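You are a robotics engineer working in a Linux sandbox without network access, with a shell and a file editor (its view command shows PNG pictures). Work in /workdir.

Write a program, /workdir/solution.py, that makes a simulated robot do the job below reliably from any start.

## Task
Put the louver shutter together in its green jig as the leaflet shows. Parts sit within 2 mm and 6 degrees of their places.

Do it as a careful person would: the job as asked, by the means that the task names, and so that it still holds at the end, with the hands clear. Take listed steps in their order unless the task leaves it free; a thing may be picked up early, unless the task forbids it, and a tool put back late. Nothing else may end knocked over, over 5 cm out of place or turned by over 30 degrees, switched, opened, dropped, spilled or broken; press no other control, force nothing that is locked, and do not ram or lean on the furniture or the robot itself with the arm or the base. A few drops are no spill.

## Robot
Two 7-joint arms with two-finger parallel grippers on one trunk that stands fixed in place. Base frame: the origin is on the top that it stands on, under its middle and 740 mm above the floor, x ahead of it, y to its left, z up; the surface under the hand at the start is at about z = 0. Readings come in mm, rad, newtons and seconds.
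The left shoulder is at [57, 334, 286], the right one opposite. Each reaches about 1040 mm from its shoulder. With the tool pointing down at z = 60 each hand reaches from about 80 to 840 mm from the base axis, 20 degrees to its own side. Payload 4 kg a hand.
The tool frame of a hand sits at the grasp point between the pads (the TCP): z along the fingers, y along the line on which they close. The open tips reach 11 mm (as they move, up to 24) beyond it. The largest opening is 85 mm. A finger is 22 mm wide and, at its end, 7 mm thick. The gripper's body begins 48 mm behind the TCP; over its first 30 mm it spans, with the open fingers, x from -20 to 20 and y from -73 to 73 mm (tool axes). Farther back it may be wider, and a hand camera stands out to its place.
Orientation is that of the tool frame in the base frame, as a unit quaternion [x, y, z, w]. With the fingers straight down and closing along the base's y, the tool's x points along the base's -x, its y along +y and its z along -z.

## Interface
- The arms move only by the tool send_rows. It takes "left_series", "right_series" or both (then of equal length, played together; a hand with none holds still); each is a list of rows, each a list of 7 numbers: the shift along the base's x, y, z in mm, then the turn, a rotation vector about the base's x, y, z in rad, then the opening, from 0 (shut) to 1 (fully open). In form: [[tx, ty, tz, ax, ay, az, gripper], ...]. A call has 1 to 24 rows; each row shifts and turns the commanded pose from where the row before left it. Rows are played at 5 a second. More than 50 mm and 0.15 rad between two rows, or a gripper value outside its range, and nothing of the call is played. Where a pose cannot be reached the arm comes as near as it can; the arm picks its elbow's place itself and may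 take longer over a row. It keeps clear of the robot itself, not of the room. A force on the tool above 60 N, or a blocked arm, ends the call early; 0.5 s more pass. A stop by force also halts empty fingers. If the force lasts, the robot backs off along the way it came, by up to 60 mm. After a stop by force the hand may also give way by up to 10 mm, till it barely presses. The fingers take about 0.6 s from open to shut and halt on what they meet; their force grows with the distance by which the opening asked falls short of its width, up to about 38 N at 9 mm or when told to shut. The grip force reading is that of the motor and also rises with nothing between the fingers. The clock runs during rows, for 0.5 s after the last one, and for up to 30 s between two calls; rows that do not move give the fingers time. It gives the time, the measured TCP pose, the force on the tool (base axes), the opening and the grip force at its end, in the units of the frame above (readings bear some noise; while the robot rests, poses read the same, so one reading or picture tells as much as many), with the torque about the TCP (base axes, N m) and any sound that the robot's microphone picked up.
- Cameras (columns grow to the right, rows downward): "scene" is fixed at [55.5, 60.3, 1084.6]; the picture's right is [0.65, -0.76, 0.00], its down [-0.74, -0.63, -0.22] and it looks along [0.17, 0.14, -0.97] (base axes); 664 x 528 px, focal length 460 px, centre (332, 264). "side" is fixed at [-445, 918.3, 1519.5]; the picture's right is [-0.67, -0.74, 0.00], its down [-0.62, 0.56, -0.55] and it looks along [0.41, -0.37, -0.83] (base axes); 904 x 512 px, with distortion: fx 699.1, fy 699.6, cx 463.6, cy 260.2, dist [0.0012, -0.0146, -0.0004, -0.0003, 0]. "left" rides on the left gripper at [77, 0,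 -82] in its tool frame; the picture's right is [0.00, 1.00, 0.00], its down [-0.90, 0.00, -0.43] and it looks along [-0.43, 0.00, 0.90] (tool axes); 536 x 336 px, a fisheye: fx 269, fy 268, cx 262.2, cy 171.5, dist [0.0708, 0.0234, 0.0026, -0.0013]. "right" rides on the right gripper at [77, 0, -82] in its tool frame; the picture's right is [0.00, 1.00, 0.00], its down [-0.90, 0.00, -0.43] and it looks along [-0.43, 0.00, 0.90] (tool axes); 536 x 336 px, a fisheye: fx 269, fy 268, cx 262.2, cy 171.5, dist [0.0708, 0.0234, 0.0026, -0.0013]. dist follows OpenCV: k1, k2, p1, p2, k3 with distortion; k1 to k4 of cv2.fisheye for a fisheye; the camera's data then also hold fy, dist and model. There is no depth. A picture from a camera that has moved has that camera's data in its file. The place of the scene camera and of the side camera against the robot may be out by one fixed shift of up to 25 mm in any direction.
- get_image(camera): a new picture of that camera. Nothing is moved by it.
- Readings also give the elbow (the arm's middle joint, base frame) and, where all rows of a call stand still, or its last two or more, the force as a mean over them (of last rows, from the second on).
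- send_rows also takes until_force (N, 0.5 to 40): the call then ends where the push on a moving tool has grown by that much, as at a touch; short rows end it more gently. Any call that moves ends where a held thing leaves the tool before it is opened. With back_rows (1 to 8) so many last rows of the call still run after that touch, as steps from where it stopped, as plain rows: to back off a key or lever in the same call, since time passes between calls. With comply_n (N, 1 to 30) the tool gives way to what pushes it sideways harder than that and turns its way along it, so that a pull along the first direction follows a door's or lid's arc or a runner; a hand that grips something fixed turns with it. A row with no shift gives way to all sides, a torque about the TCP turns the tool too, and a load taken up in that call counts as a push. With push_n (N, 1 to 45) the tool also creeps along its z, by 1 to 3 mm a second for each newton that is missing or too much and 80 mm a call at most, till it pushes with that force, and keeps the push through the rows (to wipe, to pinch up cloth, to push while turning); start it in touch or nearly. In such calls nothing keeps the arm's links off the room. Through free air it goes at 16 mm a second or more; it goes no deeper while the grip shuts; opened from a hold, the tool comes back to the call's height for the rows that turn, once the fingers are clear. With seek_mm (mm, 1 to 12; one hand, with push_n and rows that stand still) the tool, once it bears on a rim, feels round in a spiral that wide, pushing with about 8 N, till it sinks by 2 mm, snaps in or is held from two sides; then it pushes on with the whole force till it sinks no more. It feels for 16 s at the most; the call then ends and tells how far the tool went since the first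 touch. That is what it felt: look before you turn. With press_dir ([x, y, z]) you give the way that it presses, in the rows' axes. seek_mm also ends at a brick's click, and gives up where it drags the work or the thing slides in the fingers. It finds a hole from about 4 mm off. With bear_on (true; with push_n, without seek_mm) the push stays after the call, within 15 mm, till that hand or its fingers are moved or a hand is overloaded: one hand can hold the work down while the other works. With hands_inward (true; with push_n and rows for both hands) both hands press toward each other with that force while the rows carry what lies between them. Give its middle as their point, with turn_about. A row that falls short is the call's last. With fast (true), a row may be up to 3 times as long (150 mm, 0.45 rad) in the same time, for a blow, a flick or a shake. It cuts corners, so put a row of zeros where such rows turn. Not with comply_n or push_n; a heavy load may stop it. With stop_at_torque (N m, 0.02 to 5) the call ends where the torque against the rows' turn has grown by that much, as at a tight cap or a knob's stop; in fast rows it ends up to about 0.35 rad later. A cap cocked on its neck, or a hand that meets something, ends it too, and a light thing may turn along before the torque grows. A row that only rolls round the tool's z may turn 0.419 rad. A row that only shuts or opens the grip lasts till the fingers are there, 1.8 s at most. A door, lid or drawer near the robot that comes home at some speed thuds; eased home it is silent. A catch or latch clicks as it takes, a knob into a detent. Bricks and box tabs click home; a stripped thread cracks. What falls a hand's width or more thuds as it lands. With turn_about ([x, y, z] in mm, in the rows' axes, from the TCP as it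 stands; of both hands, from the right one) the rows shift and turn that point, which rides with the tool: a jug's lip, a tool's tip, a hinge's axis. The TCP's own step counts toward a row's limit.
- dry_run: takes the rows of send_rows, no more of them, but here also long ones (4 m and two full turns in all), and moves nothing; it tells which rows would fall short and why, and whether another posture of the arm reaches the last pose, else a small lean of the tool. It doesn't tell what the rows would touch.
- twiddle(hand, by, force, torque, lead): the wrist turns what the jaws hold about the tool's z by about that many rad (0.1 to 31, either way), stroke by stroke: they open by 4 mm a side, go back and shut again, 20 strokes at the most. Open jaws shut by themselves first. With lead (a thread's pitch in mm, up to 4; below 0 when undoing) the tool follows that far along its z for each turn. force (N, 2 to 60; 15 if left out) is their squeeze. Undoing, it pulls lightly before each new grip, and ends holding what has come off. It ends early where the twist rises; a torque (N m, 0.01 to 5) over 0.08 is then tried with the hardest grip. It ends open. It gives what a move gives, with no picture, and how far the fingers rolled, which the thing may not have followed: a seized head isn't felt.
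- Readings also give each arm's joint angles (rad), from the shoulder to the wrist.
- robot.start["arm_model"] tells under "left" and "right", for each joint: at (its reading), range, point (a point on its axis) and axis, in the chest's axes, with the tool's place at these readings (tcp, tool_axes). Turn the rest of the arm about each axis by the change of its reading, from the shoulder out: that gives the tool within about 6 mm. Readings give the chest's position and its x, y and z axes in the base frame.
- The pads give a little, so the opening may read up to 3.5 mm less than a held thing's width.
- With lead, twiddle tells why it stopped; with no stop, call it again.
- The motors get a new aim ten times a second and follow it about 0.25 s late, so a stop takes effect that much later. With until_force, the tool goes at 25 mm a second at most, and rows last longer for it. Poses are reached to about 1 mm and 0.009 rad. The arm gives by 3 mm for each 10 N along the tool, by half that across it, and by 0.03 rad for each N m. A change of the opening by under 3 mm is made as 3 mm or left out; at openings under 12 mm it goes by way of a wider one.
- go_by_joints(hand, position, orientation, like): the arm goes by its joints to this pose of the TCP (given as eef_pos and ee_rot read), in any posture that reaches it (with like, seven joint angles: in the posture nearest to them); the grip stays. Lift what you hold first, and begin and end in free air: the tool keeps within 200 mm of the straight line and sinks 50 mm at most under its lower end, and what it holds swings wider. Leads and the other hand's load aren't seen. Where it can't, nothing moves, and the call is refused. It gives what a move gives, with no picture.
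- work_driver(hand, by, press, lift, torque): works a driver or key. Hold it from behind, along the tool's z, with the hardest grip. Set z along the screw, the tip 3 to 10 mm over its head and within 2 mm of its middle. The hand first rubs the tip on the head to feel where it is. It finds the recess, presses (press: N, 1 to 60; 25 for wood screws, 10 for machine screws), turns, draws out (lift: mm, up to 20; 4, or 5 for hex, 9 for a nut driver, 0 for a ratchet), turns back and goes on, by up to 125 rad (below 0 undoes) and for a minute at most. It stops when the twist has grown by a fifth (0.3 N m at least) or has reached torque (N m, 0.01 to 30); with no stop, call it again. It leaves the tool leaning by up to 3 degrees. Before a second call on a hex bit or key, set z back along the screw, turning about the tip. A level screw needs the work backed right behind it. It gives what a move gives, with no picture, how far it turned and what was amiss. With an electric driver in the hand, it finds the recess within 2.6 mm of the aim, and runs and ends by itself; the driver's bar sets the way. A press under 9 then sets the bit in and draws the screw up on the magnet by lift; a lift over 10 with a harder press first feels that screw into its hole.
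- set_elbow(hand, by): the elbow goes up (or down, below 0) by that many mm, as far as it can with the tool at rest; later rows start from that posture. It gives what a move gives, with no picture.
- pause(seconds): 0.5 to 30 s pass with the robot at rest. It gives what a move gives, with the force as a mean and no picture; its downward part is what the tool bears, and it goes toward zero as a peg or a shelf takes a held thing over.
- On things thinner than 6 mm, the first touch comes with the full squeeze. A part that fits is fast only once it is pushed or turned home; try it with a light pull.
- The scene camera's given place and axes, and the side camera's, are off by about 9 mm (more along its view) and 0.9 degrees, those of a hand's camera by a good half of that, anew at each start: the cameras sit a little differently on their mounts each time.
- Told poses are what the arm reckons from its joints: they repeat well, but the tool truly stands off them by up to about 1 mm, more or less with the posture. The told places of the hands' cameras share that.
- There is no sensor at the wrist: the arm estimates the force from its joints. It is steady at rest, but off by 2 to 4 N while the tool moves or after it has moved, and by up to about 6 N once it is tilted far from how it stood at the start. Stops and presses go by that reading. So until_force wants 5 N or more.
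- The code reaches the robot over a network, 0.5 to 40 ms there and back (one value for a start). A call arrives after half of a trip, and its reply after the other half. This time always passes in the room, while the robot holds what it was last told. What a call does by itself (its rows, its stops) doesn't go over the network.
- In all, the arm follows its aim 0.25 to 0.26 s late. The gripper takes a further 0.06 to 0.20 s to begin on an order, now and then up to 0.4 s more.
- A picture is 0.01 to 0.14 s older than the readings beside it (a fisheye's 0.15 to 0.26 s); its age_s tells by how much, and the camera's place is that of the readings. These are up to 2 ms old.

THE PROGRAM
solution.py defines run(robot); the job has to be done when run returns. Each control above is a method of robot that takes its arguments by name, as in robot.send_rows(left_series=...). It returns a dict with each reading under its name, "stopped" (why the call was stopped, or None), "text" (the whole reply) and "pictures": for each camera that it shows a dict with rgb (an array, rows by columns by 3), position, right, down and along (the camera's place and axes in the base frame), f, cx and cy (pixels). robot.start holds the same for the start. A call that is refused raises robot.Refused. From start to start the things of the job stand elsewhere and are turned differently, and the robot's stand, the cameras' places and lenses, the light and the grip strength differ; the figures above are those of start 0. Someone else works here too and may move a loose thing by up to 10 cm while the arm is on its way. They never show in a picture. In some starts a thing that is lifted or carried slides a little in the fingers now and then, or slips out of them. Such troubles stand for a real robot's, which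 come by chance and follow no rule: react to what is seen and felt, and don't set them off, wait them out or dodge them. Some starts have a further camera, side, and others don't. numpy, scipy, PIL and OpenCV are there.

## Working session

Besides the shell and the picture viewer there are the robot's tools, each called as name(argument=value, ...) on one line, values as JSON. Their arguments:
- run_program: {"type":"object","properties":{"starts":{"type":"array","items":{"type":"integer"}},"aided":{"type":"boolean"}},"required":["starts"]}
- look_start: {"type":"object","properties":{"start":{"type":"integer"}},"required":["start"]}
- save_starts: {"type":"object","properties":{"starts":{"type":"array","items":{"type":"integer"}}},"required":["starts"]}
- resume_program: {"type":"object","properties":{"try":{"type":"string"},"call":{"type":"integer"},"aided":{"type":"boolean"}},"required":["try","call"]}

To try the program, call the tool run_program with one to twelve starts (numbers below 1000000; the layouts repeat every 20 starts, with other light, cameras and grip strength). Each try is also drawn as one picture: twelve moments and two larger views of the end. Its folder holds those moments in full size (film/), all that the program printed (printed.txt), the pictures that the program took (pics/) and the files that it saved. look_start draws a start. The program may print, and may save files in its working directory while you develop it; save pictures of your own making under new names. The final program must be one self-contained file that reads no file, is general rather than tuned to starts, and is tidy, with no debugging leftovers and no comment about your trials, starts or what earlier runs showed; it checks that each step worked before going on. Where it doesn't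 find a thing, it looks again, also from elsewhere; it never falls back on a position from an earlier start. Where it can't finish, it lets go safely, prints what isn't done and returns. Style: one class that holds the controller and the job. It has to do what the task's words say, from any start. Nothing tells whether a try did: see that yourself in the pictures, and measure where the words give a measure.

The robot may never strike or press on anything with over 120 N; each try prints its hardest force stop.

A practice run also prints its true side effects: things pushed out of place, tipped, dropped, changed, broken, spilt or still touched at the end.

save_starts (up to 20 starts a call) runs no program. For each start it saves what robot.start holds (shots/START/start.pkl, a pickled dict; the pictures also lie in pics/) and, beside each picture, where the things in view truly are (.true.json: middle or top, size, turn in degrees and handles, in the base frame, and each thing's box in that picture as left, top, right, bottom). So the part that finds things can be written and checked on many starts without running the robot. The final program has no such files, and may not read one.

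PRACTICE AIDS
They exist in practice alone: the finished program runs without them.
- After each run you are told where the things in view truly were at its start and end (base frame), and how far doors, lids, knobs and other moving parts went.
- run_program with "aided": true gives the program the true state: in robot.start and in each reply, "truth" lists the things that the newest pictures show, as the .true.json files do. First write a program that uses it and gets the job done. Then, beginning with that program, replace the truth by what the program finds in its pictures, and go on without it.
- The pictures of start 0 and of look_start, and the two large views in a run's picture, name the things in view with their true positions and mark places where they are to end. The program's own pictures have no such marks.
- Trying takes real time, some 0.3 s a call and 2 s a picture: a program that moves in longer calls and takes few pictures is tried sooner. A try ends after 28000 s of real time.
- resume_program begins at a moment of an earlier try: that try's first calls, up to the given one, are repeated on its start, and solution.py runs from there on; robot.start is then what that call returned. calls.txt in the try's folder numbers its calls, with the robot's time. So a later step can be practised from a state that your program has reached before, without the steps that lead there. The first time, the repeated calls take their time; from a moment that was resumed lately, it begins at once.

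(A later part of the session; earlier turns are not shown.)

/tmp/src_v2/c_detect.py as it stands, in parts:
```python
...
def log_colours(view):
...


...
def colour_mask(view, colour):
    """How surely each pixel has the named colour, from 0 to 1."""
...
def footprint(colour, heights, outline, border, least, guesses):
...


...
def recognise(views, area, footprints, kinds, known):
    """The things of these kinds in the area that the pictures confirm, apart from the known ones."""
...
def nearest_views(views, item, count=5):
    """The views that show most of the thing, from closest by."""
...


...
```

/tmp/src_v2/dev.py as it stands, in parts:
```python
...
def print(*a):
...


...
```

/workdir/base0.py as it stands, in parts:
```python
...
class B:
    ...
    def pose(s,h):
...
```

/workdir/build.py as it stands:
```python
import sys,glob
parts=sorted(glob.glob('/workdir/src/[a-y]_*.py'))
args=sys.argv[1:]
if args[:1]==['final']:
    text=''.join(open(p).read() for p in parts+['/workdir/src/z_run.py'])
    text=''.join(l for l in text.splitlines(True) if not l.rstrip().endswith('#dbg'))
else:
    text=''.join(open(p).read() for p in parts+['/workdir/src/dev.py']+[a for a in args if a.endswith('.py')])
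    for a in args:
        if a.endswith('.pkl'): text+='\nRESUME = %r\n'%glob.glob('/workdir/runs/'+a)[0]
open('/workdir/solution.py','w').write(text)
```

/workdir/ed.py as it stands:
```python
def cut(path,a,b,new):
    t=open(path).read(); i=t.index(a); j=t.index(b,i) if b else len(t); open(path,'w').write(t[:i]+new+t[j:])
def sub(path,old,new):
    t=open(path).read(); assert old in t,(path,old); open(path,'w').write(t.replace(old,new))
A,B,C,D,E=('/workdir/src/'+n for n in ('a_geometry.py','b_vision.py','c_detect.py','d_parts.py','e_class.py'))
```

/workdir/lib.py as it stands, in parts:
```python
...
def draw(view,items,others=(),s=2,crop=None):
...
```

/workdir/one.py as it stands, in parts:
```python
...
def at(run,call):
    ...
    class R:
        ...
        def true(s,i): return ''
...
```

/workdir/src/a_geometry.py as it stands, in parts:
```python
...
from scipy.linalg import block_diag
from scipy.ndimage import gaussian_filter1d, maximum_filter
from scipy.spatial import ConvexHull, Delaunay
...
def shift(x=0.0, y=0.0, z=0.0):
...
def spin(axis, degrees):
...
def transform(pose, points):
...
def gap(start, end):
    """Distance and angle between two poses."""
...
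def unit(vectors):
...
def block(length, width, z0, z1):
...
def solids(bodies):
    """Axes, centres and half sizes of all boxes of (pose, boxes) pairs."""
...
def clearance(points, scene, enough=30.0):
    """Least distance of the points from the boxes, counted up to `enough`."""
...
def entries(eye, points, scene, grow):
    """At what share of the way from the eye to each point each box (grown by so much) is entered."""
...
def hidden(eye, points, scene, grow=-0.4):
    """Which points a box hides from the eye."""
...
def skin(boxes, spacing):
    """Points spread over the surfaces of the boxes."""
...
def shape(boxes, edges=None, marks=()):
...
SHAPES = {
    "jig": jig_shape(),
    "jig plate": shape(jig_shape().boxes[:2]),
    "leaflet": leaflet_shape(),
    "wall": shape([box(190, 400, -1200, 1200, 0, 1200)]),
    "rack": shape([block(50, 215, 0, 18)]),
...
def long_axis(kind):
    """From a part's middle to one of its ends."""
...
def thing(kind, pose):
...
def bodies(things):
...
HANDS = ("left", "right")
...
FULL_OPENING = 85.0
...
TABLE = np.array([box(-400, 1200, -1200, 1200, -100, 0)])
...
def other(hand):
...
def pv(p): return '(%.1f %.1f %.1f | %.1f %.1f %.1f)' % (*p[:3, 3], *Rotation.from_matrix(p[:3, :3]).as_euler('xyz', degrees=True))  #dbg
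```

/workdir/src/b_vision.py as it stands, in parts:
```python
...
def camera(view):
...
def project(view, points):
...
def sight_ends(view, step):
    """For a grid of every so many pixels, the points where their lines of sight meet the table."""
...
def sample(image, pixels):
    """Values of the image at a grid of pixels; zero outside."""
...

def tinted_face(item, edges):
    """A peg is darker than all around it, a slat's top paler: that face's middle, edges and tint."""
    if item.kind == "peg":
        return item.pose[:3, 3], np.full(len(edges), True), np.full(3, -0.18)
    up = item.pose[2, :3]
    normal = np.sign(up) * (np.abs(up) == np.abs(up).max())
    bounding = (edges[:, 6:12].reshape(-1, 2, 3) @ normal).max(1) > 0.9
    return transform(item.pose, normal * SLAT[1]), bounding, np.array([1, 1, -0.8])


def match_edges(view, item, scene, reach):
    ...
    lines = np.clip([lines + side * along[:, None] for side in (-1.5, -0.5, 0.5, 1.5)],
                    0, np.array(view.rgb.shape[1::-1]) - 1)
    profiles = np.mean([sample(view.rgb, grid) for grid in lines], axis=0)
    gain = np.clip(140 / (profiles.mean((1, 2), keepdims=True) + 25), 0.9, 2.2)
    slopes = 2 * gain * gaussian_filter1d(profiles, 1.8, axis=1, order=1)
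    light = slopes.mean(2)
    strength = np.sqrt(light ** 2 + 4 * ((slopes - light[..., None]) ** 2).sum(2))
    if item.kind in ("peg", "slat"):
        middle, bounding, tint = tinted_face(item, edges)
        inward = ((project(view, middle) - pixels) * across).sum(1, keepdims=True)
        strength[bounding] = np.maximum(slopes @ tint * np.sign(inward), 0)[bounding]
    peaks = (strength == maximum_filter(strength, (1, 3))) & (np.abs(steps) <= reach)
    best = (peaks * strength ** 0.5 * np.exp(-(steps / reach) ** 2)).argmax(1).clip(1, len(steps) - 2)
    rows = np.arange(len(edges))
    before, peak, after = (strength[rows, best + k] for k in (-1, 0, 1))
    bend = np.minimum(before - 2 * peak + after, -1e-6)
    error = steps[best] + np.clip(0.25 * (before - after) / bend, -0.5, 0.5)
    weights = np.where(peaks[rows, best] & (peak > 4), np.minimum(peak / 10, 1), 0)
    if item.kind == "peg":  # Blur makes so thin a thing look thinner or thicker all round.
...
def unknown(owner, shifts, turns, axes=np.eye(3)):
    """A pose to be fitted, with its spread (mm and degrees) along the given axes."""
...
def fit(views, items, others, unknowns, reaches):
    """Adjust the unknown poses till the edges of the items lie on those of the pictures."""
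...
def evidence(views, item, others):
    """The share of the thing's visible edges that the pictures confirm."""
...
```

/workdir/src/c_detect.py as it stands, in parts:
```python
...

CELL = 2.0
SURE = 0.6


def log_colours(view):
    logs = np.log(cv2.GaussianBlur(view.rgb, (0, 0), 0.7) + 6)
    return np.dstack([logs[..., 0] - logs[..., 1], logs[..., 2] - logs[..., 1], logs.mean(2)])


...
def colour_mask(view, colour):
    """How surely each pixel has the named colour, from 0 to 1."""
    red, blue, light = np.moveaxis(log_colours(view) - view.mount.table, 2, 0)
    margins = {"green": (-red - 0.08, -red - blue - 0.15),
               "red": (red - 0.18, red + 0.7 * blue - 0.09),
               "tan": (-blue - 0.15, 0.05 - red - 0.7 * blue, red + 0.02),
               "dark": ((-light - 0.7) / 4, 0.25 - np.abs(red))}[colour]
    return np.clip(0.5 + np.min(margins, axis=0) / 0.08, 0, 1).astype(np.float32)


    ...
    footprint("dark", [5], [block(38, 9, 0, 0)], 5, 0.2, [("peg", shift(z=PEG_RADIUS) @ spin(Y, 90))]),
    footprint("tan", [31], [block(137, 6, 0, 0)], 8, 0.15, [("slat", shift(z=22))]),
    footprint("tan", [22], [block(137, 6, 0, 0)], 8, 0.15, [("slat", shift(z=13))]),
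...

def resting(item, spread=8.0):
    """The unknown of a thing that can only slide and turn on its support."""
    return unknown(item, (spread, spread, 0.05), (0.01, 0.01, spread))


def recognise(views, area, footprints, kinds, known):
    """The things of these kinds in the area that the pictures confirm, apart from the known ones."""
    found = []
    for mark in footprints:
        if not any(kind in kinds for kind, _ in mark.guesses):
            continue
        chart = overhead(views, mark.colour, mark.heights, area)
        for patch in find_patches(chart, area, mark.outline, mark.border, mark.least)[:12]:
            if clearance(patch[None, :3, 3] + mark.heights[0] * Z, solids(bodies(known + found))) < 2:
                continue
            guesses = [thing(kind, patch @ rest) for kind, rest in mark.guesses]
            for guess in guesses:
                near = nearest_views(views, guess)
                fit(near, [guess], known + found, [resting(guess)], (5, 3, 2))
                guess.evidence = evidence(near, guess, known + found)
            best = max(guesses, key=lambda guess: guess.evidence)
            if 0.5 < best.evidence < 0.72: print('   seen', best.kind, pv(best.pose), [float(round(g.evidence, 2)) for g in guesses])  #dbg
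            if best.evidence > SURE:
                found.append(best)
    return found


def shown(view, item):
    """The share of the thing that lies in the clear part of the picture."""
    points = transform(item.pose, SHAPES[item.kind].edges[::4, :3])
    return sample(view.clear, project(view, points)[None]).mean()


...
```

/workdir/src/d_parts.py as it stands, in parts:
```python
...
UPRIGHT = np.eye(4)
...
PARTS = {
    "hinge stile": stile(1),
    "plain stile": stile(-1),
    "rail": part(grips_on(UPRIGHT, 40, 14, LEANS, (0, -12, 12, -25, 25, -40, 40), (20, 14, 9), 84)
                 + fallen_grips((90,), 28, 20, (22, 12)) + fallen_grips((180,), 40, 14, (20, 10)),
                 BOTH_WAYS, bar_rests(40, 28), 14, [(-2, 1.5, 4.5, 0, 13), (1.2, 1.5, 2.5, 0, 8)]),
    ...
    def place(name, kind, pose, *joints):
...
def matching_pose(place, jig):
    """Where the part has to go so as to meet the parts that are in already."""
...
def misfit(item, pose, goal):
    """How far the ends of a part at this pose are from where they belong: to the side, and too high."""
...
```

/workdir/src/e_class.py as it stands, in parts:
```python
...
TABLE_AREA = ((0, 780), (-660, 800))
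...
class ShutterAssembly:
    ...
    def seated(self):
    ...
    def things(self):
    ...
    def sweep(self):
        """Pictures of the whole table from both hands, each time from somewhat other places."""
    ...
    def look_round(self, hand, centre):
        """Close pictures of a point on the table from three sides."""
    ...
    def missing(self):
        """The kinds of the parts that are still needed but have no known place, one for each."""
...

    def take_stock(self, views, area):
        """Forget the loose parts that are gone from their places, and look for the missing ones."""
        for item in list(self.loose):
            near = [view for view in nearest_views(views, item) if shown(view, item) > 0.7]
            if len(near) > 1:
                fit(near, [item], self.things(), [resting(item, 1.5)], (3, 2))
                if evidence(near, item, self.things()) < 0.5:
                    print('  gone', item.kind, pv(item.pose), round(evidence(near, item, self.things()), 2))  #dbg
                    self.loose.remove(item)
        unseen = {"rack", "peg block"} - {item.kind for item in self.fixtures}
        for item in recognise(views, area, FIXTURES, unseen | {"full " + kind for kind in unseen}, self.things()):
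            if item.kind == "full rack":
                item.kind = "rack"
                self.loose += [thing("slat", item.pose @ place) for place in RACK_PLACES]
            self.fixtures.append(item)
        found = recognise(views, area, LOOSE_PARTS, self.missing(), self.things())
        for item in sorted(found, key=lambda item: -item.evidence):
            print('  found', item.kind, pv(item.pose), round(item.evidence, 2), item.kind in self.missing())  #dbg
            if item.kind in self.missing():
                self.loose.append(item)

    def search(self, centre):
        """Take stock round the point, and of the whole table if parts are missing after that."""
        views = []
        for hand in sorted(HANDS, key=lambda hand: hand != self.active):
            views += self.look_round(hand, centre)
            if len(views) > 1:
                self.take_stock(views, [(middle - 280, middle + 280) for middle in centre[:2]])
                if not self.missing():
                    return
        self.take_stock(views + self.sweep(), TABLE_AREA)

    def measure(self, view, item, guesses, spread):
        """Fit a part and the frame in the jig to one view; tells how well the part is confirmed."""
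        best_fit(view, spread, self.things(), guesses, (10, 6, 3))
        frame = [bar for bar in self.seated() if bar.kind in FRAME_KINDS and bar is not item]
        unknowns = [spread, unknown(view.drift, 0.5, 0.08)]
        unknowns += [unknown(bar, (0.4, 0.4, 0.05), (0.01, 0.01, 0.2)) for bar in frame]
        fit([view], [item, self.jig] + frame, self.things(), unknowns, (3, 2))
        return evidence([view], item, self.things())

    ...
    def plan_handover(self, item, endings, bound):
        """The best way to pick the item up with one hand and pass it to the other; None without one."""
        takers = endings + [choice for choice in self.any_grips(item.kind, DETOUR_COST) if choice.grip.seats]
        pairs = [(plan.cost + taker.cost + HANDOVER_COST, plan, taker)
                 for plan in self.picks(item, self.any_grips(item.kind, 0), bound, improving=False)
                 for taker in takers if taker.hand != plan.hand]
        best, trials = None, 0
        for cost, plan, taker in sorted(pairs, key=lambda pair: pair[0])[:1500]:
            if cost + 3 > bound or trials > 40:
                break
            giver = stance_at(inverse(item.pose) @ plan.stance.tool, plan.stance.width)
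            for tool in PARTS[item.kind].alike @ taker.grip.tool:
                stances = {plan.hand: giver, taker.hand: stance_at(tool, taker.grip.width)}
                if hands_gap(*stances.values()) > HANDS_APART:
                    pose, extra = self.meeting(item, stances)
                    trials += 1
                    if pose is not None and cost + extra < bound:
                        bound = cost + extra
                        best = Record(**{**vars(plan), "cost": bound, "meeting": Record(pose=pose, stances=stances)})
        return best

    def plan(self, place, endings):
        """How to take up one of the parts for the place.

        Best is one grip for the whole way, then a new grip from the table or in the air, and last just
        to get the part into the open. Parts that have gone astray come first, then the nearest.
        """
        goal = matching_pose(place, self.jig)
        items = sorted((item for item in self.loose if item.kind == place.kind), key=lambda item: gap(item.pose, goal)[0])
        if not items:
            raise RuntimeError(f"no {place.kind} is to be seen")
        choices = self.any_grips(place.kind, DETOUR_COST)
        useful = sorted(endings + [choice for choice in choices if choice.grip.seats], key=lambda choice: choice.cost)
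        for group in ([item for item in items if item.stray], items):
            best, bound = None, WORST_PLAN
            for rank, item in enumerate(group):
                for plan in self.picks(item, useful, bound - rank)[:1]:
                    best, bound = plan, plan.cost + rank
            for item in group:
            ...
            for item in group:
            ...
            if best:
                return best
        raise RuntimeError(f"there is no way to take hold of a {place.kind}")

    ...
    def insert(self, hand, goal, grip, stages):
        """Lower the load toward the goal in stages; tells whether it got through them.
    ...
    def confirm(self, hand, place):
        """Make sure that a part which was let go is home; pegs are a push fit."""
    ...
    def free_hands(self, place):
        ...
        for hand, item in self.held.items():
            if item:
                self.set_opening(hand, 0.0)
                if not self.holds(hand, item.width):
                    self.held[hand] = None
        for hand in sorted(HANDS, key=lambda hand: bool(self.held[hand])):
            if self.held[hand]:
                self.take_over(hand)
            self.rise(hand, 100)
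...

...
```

```bash
cd /workdir && cat > /tmp/e2.py <<'EOF'
import sys; sys.path.insert(0,'/workdir')
from ed import *
sub(A,'from scipy.ndimage import gaussian_filter1d, maximum_filter','from scipy.ndimage import gaussian_filter1d, label, maximum_filter')
cut(C,'    footprint("tan", [31], [block(137, 6, 0, 0)]',']\n\n\ndef resting','')
sub(C,'def shown(view, item):','''def unexplained(views, kind, area, known):
    """Lumps of points over the area where the views agree on a colour that no known thing accounts for."""
    colour, scene = COLOURS[kind], solids(bodies(known))
    same = solids(bodies([item for item in known if COLOURS.get(item.kind) == colour]))
    maps = []
    for view in views:
        eye, ends = camera(view)[:3, 3], sight_ends(view, 3)
        rays = ends.reshape(-1, 3)
        depth = entries(eye, rays, scene, 0.5).min(0, initial=1) * np.linalg.norm(rays - eye, axis=1)
        depth, novel = (cv2.resize(values.reshape(ends.shape[:2]).astype(np.float32), view.clear.shape[::-1])
                        for values in (depth, ~hidden(eye, rays, same, grow=1.5)))
        match = colour_mask(view, colour) * view.clear
        maps.append(np.dstack([view.clear, match, match * novel, depth]))
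    grid = np.stack(np.meshgrid(*[np.arange(*span, VOXEL) for span in (*area, (2, 75))], indexing="ij"), -1)
    filled = np.zeros(grid.shape[:3], bool)
    for level in range(grid.shape[2]):
        points, votes, weighed = grid[:, :, level], 0, 1e-6
        for view, chart in zip(views, maps):
            values = sample(chart, project(view, points))
            distance = np.linalg.norm(points - camera(view)[:3, 3], axis=2, keepdims=True)
            vote = values[..., :3] * (distance < values[..., 3:])
            votes, weighed = votes + vote, weighed + vote * (300 / distance) ** 3
        filled[..., level] = (votes[..., 1] > 1.8) & (votes[..., 2] > 1.2) & (weighed[..., 1] > 0.8 * weighed[..., 0])
    lumps = label(maximum_filter(filled, 3))[0][filled]
    return [grid[filled][lumps == n] for n, size in Counter(lumps).most_common() if size > 8]


def poses_in_lump(kind, lump, points):
    """Poses in which a part would lie along a lump; other points on the same line count too."""
    half = np.linalg.norm(long_axis(kind))
    radius = np.sort(SHAPES[kind].boxes[0, 1])[1] + 6
    for _ in range(3):
        middle = lump.mean(0)
        axis = np.linalg.svd(lump - middle, full_matrices=False)[2][0]
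        along = (points - middle) @ axis
        inside = (np.linalg.norm(np.cross(points - middle, axis), axis=1) < radius) & (np.abs(along) < 1.6 * half)
        if inside.sum() < 8:
            return []
        lump = points[inside]
    first, last = np.percentile(along[inside], (0.5, 99.5))
    if not 0.5 * half < last - first < 2.3 * half + 15:
        return []
    frame, turns = shift(*middle), []
    across = unit(np.cross(Z + 1e-3 * X, axis))
    frame[:3, :3] = np.c_[axis, across, np.cross(axis, across)]
    for flip, roll in itertools.product((0, 180), range(0, 360, 30)):
        turn = spin(Z, flip) @ spin(X, roll) @ spin(Y, 90 * (kind == "peg"))
        if not any(np.allclose(turn @ alike, earlier) for alike in PARTS[kind].alike for earlier in turns):
            turns.append(turn)
    centres = [(first + last) / 2] + [first + half, last - half] * int(abs(last - first - 2 * half) > 8)
    return [frame @ shift(centre) @ turn for centre in centres for turn in turns]


def find_stray(views, kind, area, known, hints):
    """A part of this kind that lies anyhow in the area or near one of the hinted poses; None without one."""
    lumps = unexplained(views, kind, area, known)
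    poses = [pose for lump in lumps[:10] for pose in poses_in_lump(kind, lump, np.concatenate(lumps))]
    scene = solids(bodies(known) + [(UPRIGHT, TABLE)])
    guesses = [thing(kind, pose) for pose in poses + hints]
    for count, reaches in ((3, (10, 6, 3)), (6, (6, 3, 2, 2))):
        for guess in guesses:
            near = nearest_views(views, guess, count)
            fit(near, [guess], known, [unknown(guess, 8, 12)], reaches)
            room = clearance(transform(guess.pose, skin(SHAPES[kind].boxes, 5)), scene)
            guess.evidence = evidence(near, guess, known) - 0.06 * max(abs(room) - 2, 0)
        guesses = sorted(guesses, key=lambda guess: -guess.evidence)[:5]
    print('  stray', kind, [len(l) for l in lumps[:10]], len(poses), [(float(round(g.evidence, 2)), pv(g.pose)) for g in guesses[:2]])  #dbg
    return next((guess for guess in guesses if guess.evidence > 0.5), None)


def shown(view, item):''')
sub(C,'CELL = 2.0\nSURE = 0.6\n','''CELL, VOXEL = 2.0, 3.0
SURE = 0.6
COLOURS = {**dict.fromkeys(("hinge stile", "plain stile", "rail", "cover"), "red"),
           **dict.fromkeys(("slat", "rack", "peg block"), "tan"), "peg": "dark"}
''')
cut(E,'    def search(self','    def measure(self','''    def adopt_stray(self, views, area, place):
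        """Look for a missing part that lies anyhow; one that lies in an empty place counts as seated."""
        if not self.missing()[place.kind]:
            return
        goal, entry = matching_pose(place, self.jig), PARTS[place.kind].entry
        slope = np.degrees(entry / np.linalg.norm(long_axis(place.kind))) / 2
        hints = [goal @ shift(z=rise * entry) @ spin(Y, tilt * slope)
                 for rise, tilt in ((0, 0), (0.3, 0), (0.6, 0), (1, 0), (0.5, 1), (0.5, -1))]
        item = find_stray(views, place.kind, area, self.things(), hints)
        if not item:
            return
        print('  adopted', self.robot.true(item))  #dbg
        for empty in self.places:
            if empty.kind == item.kind and not empty.item:
                aside, height = misfit(item, item.pose, matching_pose(empty, self.jig))
                if aside < 3 and height < (PARTS["peg"].entry - 6 if item.kind == "peg" else 3):
                    empty.item = item
                    return self.confirm(self.active, empty) if item.kind == "peg" else None
        item.stray = True
        self.loose.append(item)

    def search(self, centre, place):
        """Take stock round the point, and of the whole table if parts are missing after that."""
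        views, area = [], [(middle - 250, middle + 250) for middle in centre[:2]]
        self.opening = dict.fromkeys(HANDS, FULL_OPENING)
        for hand in [self.active, other(self.active), None]:
            views += self.look_round(hand, centre) if hand else self.sweep()
            if len(views) > 2:
                self.take_stock(views, area if hand else TABLE_AREA)
                self.adopt_stray(views, area if hand else TABLE_AREA, place)
                if not self.missing()[place.kind]:
                    return

''')
sub(E,'''            for tool in PARTS[item.kind].alike @ taker.grip.tool:
''','''            tools = PARTS[item.kind].alike @ taker.grip.tool
            for tool in tools[np.abs(np.abs(tools[:, :3, 1] @ giver.tool[:3, 1]) - 0.5) > 0.49]:
''')
EOF
python3 /tmp/e2.py && cat > sf.py <<'EOF'
# stray finder on the pictures after a mishap:  sf.py RUN STATE kind [nviews]
from one import *
run,st,kind=sys.argv[1],int(sys.argv[2]),sys.argv[3]; n=int(sys.argv[4]) if len(sys.argv)>4 else 3
job,log,view=at(run,st)
idx=[i for i in range(st,len(log)) if log[i][0]=='get_image'][:n]
views=[view(i) for i in idx]
c=np.array(log[st][2].get(job.active+'_eef_pos') or log[st-1][2][job.active+'_eef_pos'])
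area=[(m-250,m+250) for m in c[:2]] if n<7 else TABLE_AREA
known=job.things()
T=[t for i in idx for t in log[i][2].get('truth') or [] if kind.split()[-1] in t['name']]
T={tuple(t['centre']):t for t in T if min([np.linalg.norm(k.pose[:3,3]-t['centre']) for k in known])>6}
print('truth',[(t['centre'],t['yaw'],t['tilt']) for t in T.values()])
t0=time.time(); it=find_stray(views,kind,area,known,[]); print('%.1fs'%(time.time()-t0))
ims=[]
for v in (nearest_views(views,it,3) if it else views[:3]):
    im=draw(v,[it] if it else [],known,s=1); m=(colour_mask(v,COLOURS[kind])*255).astype(np.uint8)
    ims.append(np.vstack([im,np.dstack([m]*3)]))
cv2.imwrite('/tmp/a.png',np.hstack(ims))
EOF
python3 sf.py 021_start2 234 peg; python3 sf.py 022_start11 178 peg;  python3 sf.py 022_start3 466 slat; ls runs/021_start12/state*;  python3 sf.py 022_start6 94 "hinge stile"
```

```text
truth [([311.0, 111.0, 21.0], -10.0, 90), ([259.0, 151.0, 45.0], -37.0, 3)]
  stray peg [4053, 131, 117, 36, 9] 8 [(0.34, '(282.0 175.8 37.7 | 60.4 85.4 59.7)'), (0.28, '(395.5 178.2 28.9 | -170.2 39.6 -144.3)')]
0.9s
truth [([112.0, -72.0, 5.0], 99.0, 90)]
  stray peg [1942, 231, 122, 22, 18, 15, 12] 14 [(0.94, '(112.4 -72.0 5.4 | -154.8 89.5 -145.5)'), (0.72, '(247.0 -249.3 14.4 | 107.0 85.4 105.3)')]
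1.0s
truth [([337.0, -9.0, 28.0], -90.0, 50)]
  stray slat [2253, 65, 20, 15, 14] 72 [(0.43, '(328.6 70.7 24.5 | 87.7 0.3 -0.2)'), (0.38, '(329.9 -10.0 28.6 | 38.0 -0.1 -0.2)')]
1.9s
runs/021_start12/state_085.pkl
runs/021_start12/state_102.pkl
runs/021_start12/state_157.pkl
runs/021_start12/state_199.pkl
runs/021_start12/state_237.pkl
runs/021_start12/state_280.pkl
runs/021_start12/state_323.pkl
truth [([315.0, 129.0, 17.0], 176.0, 77)]
  stray hinge stile [15155] 24 [(0.85, '(313.9 127.6 19.0 | 77.2 -0.2 176.0)'), (0.67, '(314.0 127.7 19.2 | -77.1 0.2 -4.0)')]
1.8s
```

View /tmp/a.png

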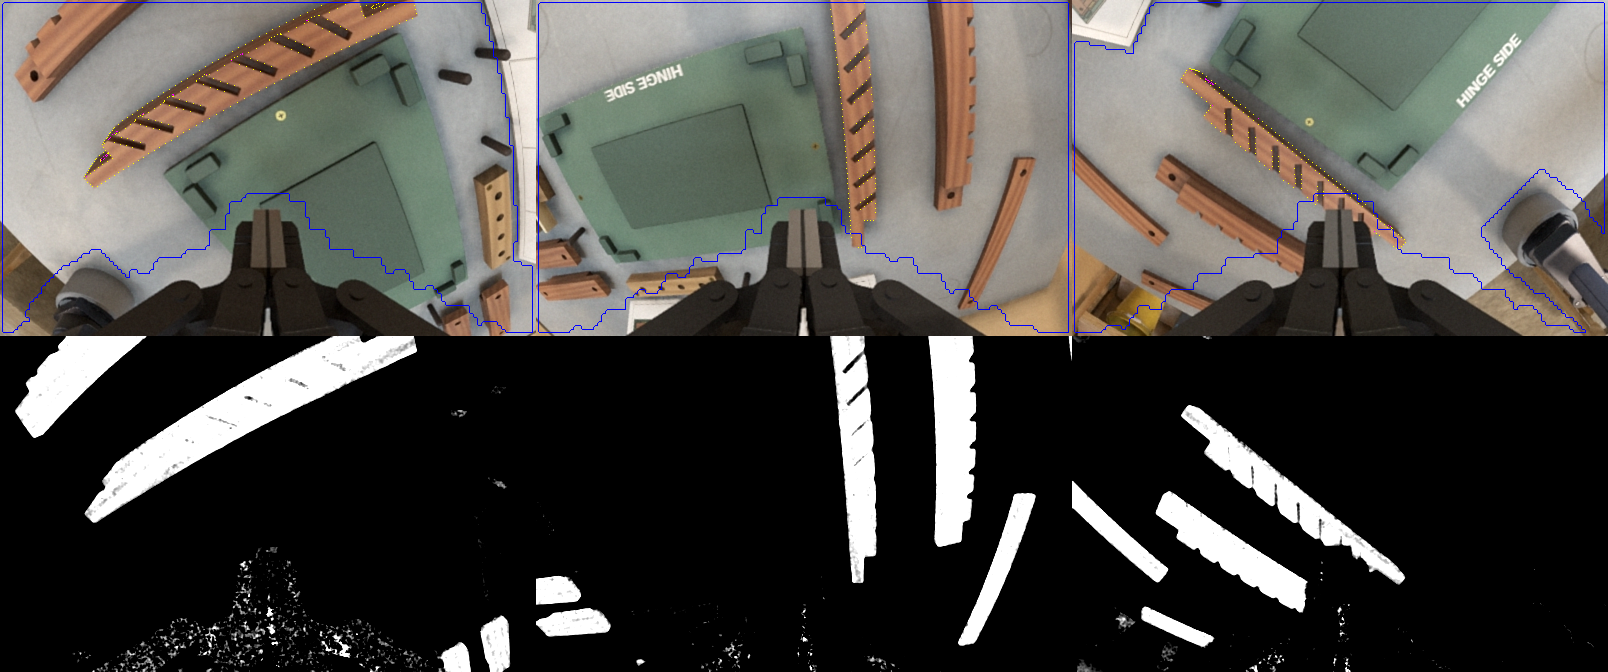

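```bash
cd /workdir && python3 sf.py 021_start2 234 peg >/dev/null; cp /tmp/a.png /tmp/b.png; python3 sf.py 022_start11 178 peg >/dev/null; python3 - <<'EOF'
import cv2,numpy as np
cv2.imwrite('/tmp/a.png',np.vstack([cv2.imread('/tmp/b.png'),cv2.imread('/tmp/a.png')]))
EOF
```

```text
(no output)
```

View /tmp/a.png

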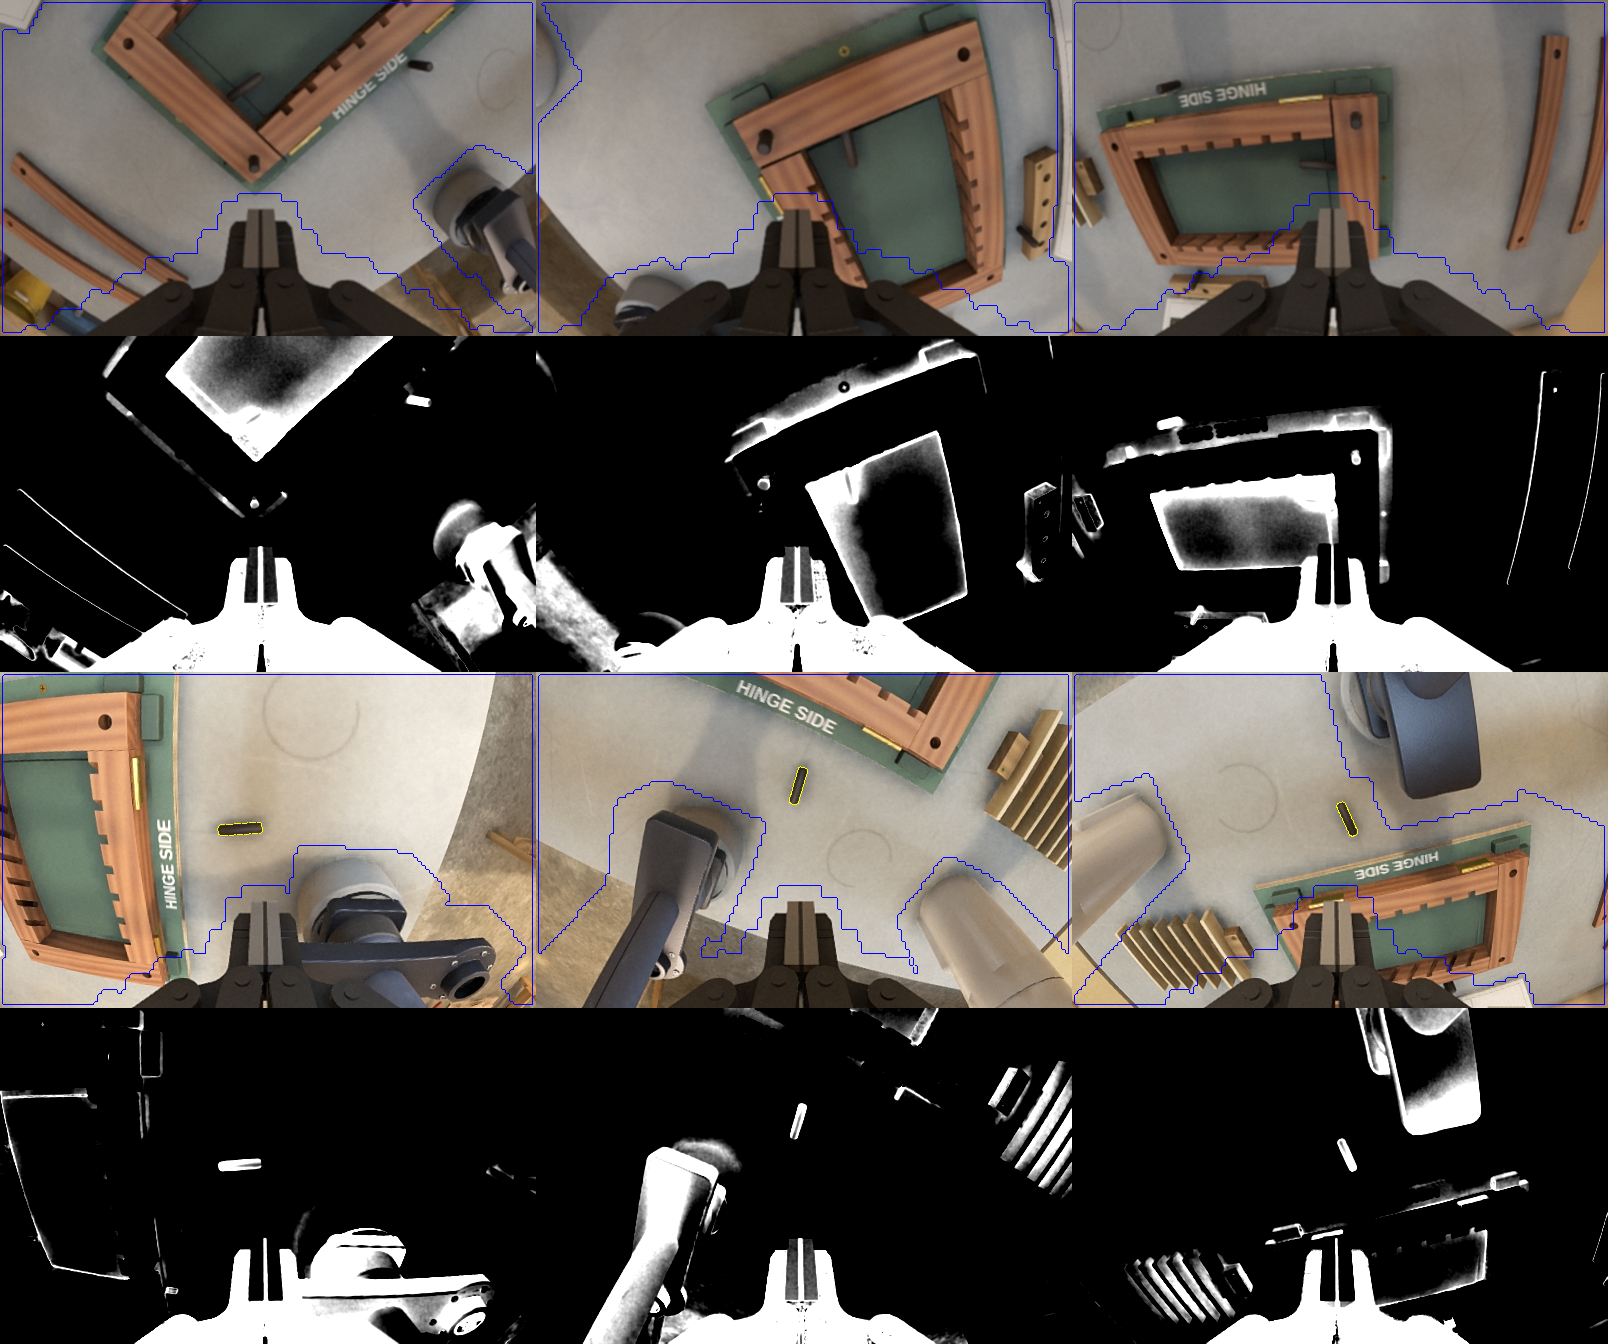

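```bash
cd /workdir && cat > /tmp/col.py <<'EOF'
import sys; sys.path.insert(0,'/workdir')
from one import *
def stat(views,item,known,name):
    out=[]
    for v in views:
        if shown(v,item)<0.9: continue
        a=long_axis(item.kind); pts=transform(item.pose,np.outer(np.linspace(-.7,.7,12),a))
        if item.kind=='peg': pts=np.concatenate([pts+d for d in(0,2*X,-2*X,2*Y,-2*Y)])
        pts=pts[~hidden(camera(v)[:3,3],pts,solids(bodies([k for k in known if k is not item])))]
        if len(pts): out.append(sample((log_colours(v)-v.mount.table).astype(np.float32),project(v,pts)[None])[0])
    if out: o=np.concatenate(out); print('%-28s'%name,'red',np.percentile(o[:,0],[5,50,95]),'blue',np.percentile(o[:,1],[5,50,95]),'light',np.percentile(o[:,2],[5,50,95]))
job,log,view=at('021_start2',234); vs=[view(i) for i in range(234,300) if log[i][0]=='get_image'][:6]
stat(vs,thing('peg',shift(311,111,21)@spin(Z,80)@spin(Y,90)),job.things(),'peg on pad')
stat(vs,thing('peg',shift(290,105,16)@spin(Z,80)@spin(Y,90)),[],'pad dark')
stat(vs,thing('peg',shift(330,80,16)@spin(Z,80)@spin(Y,90)),[],'pad')
for run in('022_start1','022_start3','022_start6','022_start8','022_start11','021_start2','021_start4','021_start5','021_start10','021_start12','021_start0'):
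    st=int(sorted(glob.glob(f'runs/{run}/state_*'))[0][-7:-4]); job,log,view=at(run,st)
    vs=[view(i) for i in range(1,st) if log[i][0]=='get_image']
    for h in HANDS:
        it=min([i for i in job.loose if i.kind=='peg'],key=lambda i:np.linalg.norm(i.pose[:3,3]-job.jig.pose[:3,3]))
        if h==HANDS[int(run[-1])%2]:
            stat([v for v in vs if v.mount is job.mount[h]],it,job.things(),run+' peg')
            stat([v for v in vs if v.mount is job.mount[h]],thing('peg',job.jig.pose@shift(z=3)@spin(Y,90)),[],'      pad')
EOF
python3 /tmp/col.py
```

```text
peg on pad                   red [0.04 0.1  0.18] blue [-0.1  -0.03  0.02] light [-1.28 -0.86 -0.7 ]
pad dark                     red [-0.16 -0.14 -0.1 ] blue [-0.09 -0.03 -0.01] light [-1.25 -0.91 -0.8 ]
pad                          red [-0.17 -0.15 -0.14] blue [-0.14 -0.1  -0.08] light [-0.66 -0.51 -0.46]
022_start1 peg               red [0.04 0.09 0.18] blue [-0.19 -0.08  0.01] light [-1.91 -1.33 -0.6 ]
      pad                    red [-0.18 -0.15 -0.12] blue [-0.13 -0.11 -0.09] light [-0.54 -0.42 -0.36]
022_start3 peg               red [0.07 0.13 0.17] blue [-0.1  -0.07 -0.04] light [-1.55 -1.22 -0.95]
      pad                    red [-0.18 -0.15 -0.13] blue [-0.1  -0.09 -0.07] light [-0.68 -0.58 -0.51]
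022_start6 peg               red [0.02 0.11 0.15] blue [-0.09 -0.06 -0.  ] light [-1.41 -1.13 -0.88]
      pad                    red [-0.2  -0.18 -0.17] blue [-0.09 -0.06 -0.04] light [-0.45 -0.29 -0.25]
022_start8 peg               red [-0.02  0.08  0.14] blue [-0.14 -0.11 -0.02] light [-1.72 -1.27 -0.99]
      pad                    red [-0.2  -0.18 -0.17] blue [-0.09 -0.06 -0.05] light [-0.4  -0.33 -0.18]
022_start11 peg              red [0.02 0.11 0.18] blue [-0.13 -0.08  0.01] light [-1.83 -1.41 -0.77]
      pad                    red [-0.17 -0.16 -0.13] blue [-0.13 -0.1  -0.07] light [-0.61 -0.41 -0.36]
021_start2 peg               red [0.   0.09 0.15] blue [-0.16 -0.11 -0.03] light [-1.93 -1.45 -0.9 ]
      pad                    red [-0.21 -0.18 -0.16] blue [-0.1  -0.06 -0.03] light [-0.6  -0.42 -0.3 ]
021_start4 peg               red [-0.    0.04  0.11] blue [-0.05  0.01  0.04] light [-1.14 -0.92 -0.67]
      pad                    red [-0.18 -0.17 -0.15] blue [-0.1  -0.07 -0.05] light [-0.54 -0.44 -0.29]
021_start5 peg               red [0.03 0.11 0.21] blue [-0.17 -0.1   0.02] light [-1.86 -1.47 -0.74]
      pad                    red [-0.18 -0.15 -0.12] blue [-0.14 -0.11 -0.08] light [-0.61 -0.51 -0.44]
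021_start10 peg              red [0.05 0.13 0.15] blue [-0.12 -0.08 -0.01] light [-1.59 -1.35 -0.95]
      pad                    red [-0.19 -0.16 -0.15] blue [-0.1  -0.07 -0.05] light [-0.66 -0.52 -0.32]
021_start12 peg              red [-0.02  0.04  0.1 ] blue [-0.04  0.01  0.04] light [-1.29 -1.02 -0.78]
      pad                    red [-0.2  -0.18 -0.16] blue [-0.1  -0.06 -0.04] light [-0.56 -0.44 -0.36]
021_start0 peg               red [0.01 0.11 0.15] blue [-0.12 -0.08  0.03] light [-1.61 -1.41 -0.71]
      pad                    red [-0.2  -0.17 -0.15] blue [-0.09 -0.07 -0.06] light [-0.48 -0.38 -0.29]
```

```bash
cd /workdir && cat > /tmp/e3.py <<'EOF'
import sys; sys.path.insert(0,'/workdir')
from ed import *
sub(C,'"dark": ((-light - 0.7) / 4, 0.25 - np.abs(red))}','"dark": ((-light - 0.62) / 4, red + 0.04, 0.25 - red)}')
cut(B,'def tinted_face(','    up = item.pose','''def tinted_face(item, edges):
    """A peg is darker or redder than all around it, a slat's top paler: that face's middle, edges and tints."""
    if item.kind == "peg":
        return item.pose[:3, 3], np.full(len(edges), True), np.array([[-0.18, -0.18, -0.18], [1.5, -1.5, 0]])
''')
sub(B,'bounding, np.array([1, 1, -0.8])','bounding, np.array([[1, 1, -0.8]])')
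sub(B,'middle, bounding, tint = tinted_face','middle, bounding, tints = tinted_face')
sub(B,'np.maximum(slopes @ tint * np.sign(inward), 0)[bounding]','(slopes * np.sign(inward)[..., None] @ tints.T).max(2, initial=0)[bounding]')
sub(C,'def recognise(views, area, footprints, kinds, known):','def recognise(views, area, footprints, kinds, known, least=0.6):')
sub(C,'best.evidence > SURE','best.evidence > least'); sub(C,'SURE = 0.6\n','')
sub(E,'def take_stock(self, views, area):','def take_stock(self, views, area, least=0.6):')
sub(E,'self.missing(), self.things())\n','self.missing(), self.things(), least)\n')
cut(E,'    def adopt_stray(','        goal, entry =','''    def adopt_stray(self, views, area, place):
        """Look for a part that lies anyhow, and again from close by; one in an empty place counts as seated."""
''')
sub(E,'''        if not item:
            return
        print('  adopted',''','''        if item:
            centre = item.pose[:3, 3]
            views += self.look_round(self.active, centre) or self.look_round(other(self.active), centre)
            item = find_stray(views, place.kind, around(centre), self.things(), [item.pose])
        if not item:
            return
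        print('  adopted',''')
cut(E,'    def search(self','    def measure(self','''    def search(self, centre, place):
        """Take stock round the point, and of the whole table if a part for the place is missing after that."""
        views, self.opening = [], dict.fromkeys(HANDS, FULL_OPENING)
        for hand, area in ((self.active, around(centre)), (other(self.active), around(centre)), (None, TABLE_AREA)):
            views += self.look_round(hand, centre) if hand else self.sweep()
            if len(views) > 1:
                self.take_stock(views, area, 0.72)
                if self.missing()[place.kind]:
                    self.adopt_stray(views, area, place)
                if not self.missing()[place.kind]:
                    return

''')
sub(C,'def log_colours(','''def around(centre):
    return [(middle - 250, middle + 250) for middle in centre[:2]]


def log_colours(''')
sub(E,'''        raise RuntimeError(f"there is no way to take hold of a {place.kind}")''','''        self.fixtures.append(items[0])
        self.loose.remove(items[0])
        raise RuntimeError(f"there is no way to take hold of the {place.kind}")''')
EOF
python3 /tmp/e3.py; python3 sf.py 021_start2 234 peg; python3 sf.py 022_start11 178 peg;  python3 sf.py 021_start12 102 "hinge stile"; python3 sf.py 022_start3 466 slat
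cat > exp/drops.py <<'EOF'


# ---- injected slips: the fingers open at a random moment of a carry
def experiment(job):
    import random
    rnd = random.Random(int(abs(job.reading['left_eef_pos'][0]) * 10) + globals().get('SEED', 0))
    rec, follow, grasp, state = job.robot, job.follow, job.grasp, Record(left=None, n=Counter())

    def my_grasp(hand, item, *a):
        grasp(hand, item, *a)
        k = sum(1 for p in job.places if p.item)
        state.left = None
        if state.n[k] < 2 and rnd.random() < DROP.get(item.kind, DROP.get('*', 0)) / (1 + 2 * state.n[k]):
            state.left = rnd.choice([rnd.randint(1, 5), rnd.randint(3, 16)]); state.k = k

    def my_follow(hand, poses, **o):
        if state.left is None or not job.held[hand] or o or gap(job.tool(hand), poses[-1])[0] < 8:
            return follow(hand, poses, **o)
        if len(poses) <= state.left:
            state.left -= len(poses); return follow(hand, poses, **o)
        n, state.left = state.left, None; state.n[state.k] += 1
        rows = job.rows(hand, poses)[:n + 3]
        for r in rows[n:]: r[6] = (job.held[hand].width + 14) / 85
        print('  INJECT', job.held[hand].kind, pv(poses[n] @ job.held[hand].grip))
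        job.reading = rec.send_rows(**{hand + '_series': rows})
        job.reading['stopped'] = 'injected slip'
        return False
    job.follow, job.grasp = my_follow, my_grasp
    job.run()
EOF
cat > /tmp/d.py <<'EOF'
DROP = {'*': 0.5}
EOF
python3 build.py exp/drops.py /tmp/d.py
```

```text
truth [([311.0, 111.0, 21.0], -10.0, 90), ([259.0, 151.0, 45.0], -37.0, 3)]
  stray peg [252, 17, 14, 12, 12, 11] 12 [(0.87, '(310.8 110.9 21.8 | 142.6 87.5 -137.7)'), (0.69, '(258.6 150.3 58.2 | 2.5 -3.7 51.5)')]
1.2s
truth [([112.0, -72.0, 5.0], 99.0, 90)]
  stray peg [3814, 287, 158, 40] 4 [(0.94, '(112.4 -72.0 5.4 | 111.5 88.7 120.8)'), (0.49, '(341.4 47.8 26.9 | -166.3 76.3 121.3)')]
0.8s
truth [([312.0, 223.0, 30.0], 150.0, 0)]
  stray hinge stile [16354] 72 [(0.53, '(285.8 234.3 30.3 | 0.4 -0.1 150.3)'), (0.5, '(305.1 223.5 29.4 | 180.0 -1.6 -29.2)')]
3.7s
truth [([337.0, -9.0, 28.0], -90.0, 50)]
  stray slat [2253, 65, 20, 15, 14] 72 [(0.43, '(328.6 70.7 24.5 | 87.7 0.3 -0.2)'), (0.38, '(329.9 -10.0 28.6 | 38.0 -0.1 -0.2)')]
2.1s
```

```bash
cd /workdir && python3 sf.py 021_start12 102 "hinge stile" > /dev/null; cp /tmp/a.png /tmp/b.png; cat > /tmp/t.py <<'EOF'
import sys; sys.argv=['','022_start3','466','slat']; sys.path.insert(0,'/workdir')
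exec(open('/workdir/sf.py').read().split('t0=time')[0])
goal=matching_pose(job.places[12],job.jig); it=thing('slat',goal)
for n in (3,):
    fit(views,[it],known,[unknown(it,8,12)],(6,3,2,2)); print(pv(it.pose),[evidence([v],it,known) for v in views])
ims=[np.vstack([draw(v,[it],known,s=1),np.dstack([(colour_mask(v,'tan')*255).astype(np.uint8)]*3)]) for v in views]
cv2.imwrite('/tmp/a.png',np.vstack([cv2.imread('/tmp/b.png'),np.hstack(ims)]))
EOF
python3 /tmp/t.py
```

```text
truth [([337.0, -9.0, 28.0], -90.0, 50)]
(336.9 -9.9 28.4 | 38.2 0.1 -0.2) [np.float64(0.8168150039847818), np.float64(0.8239294406258422), np.float64(0.7709884881440368)]
```

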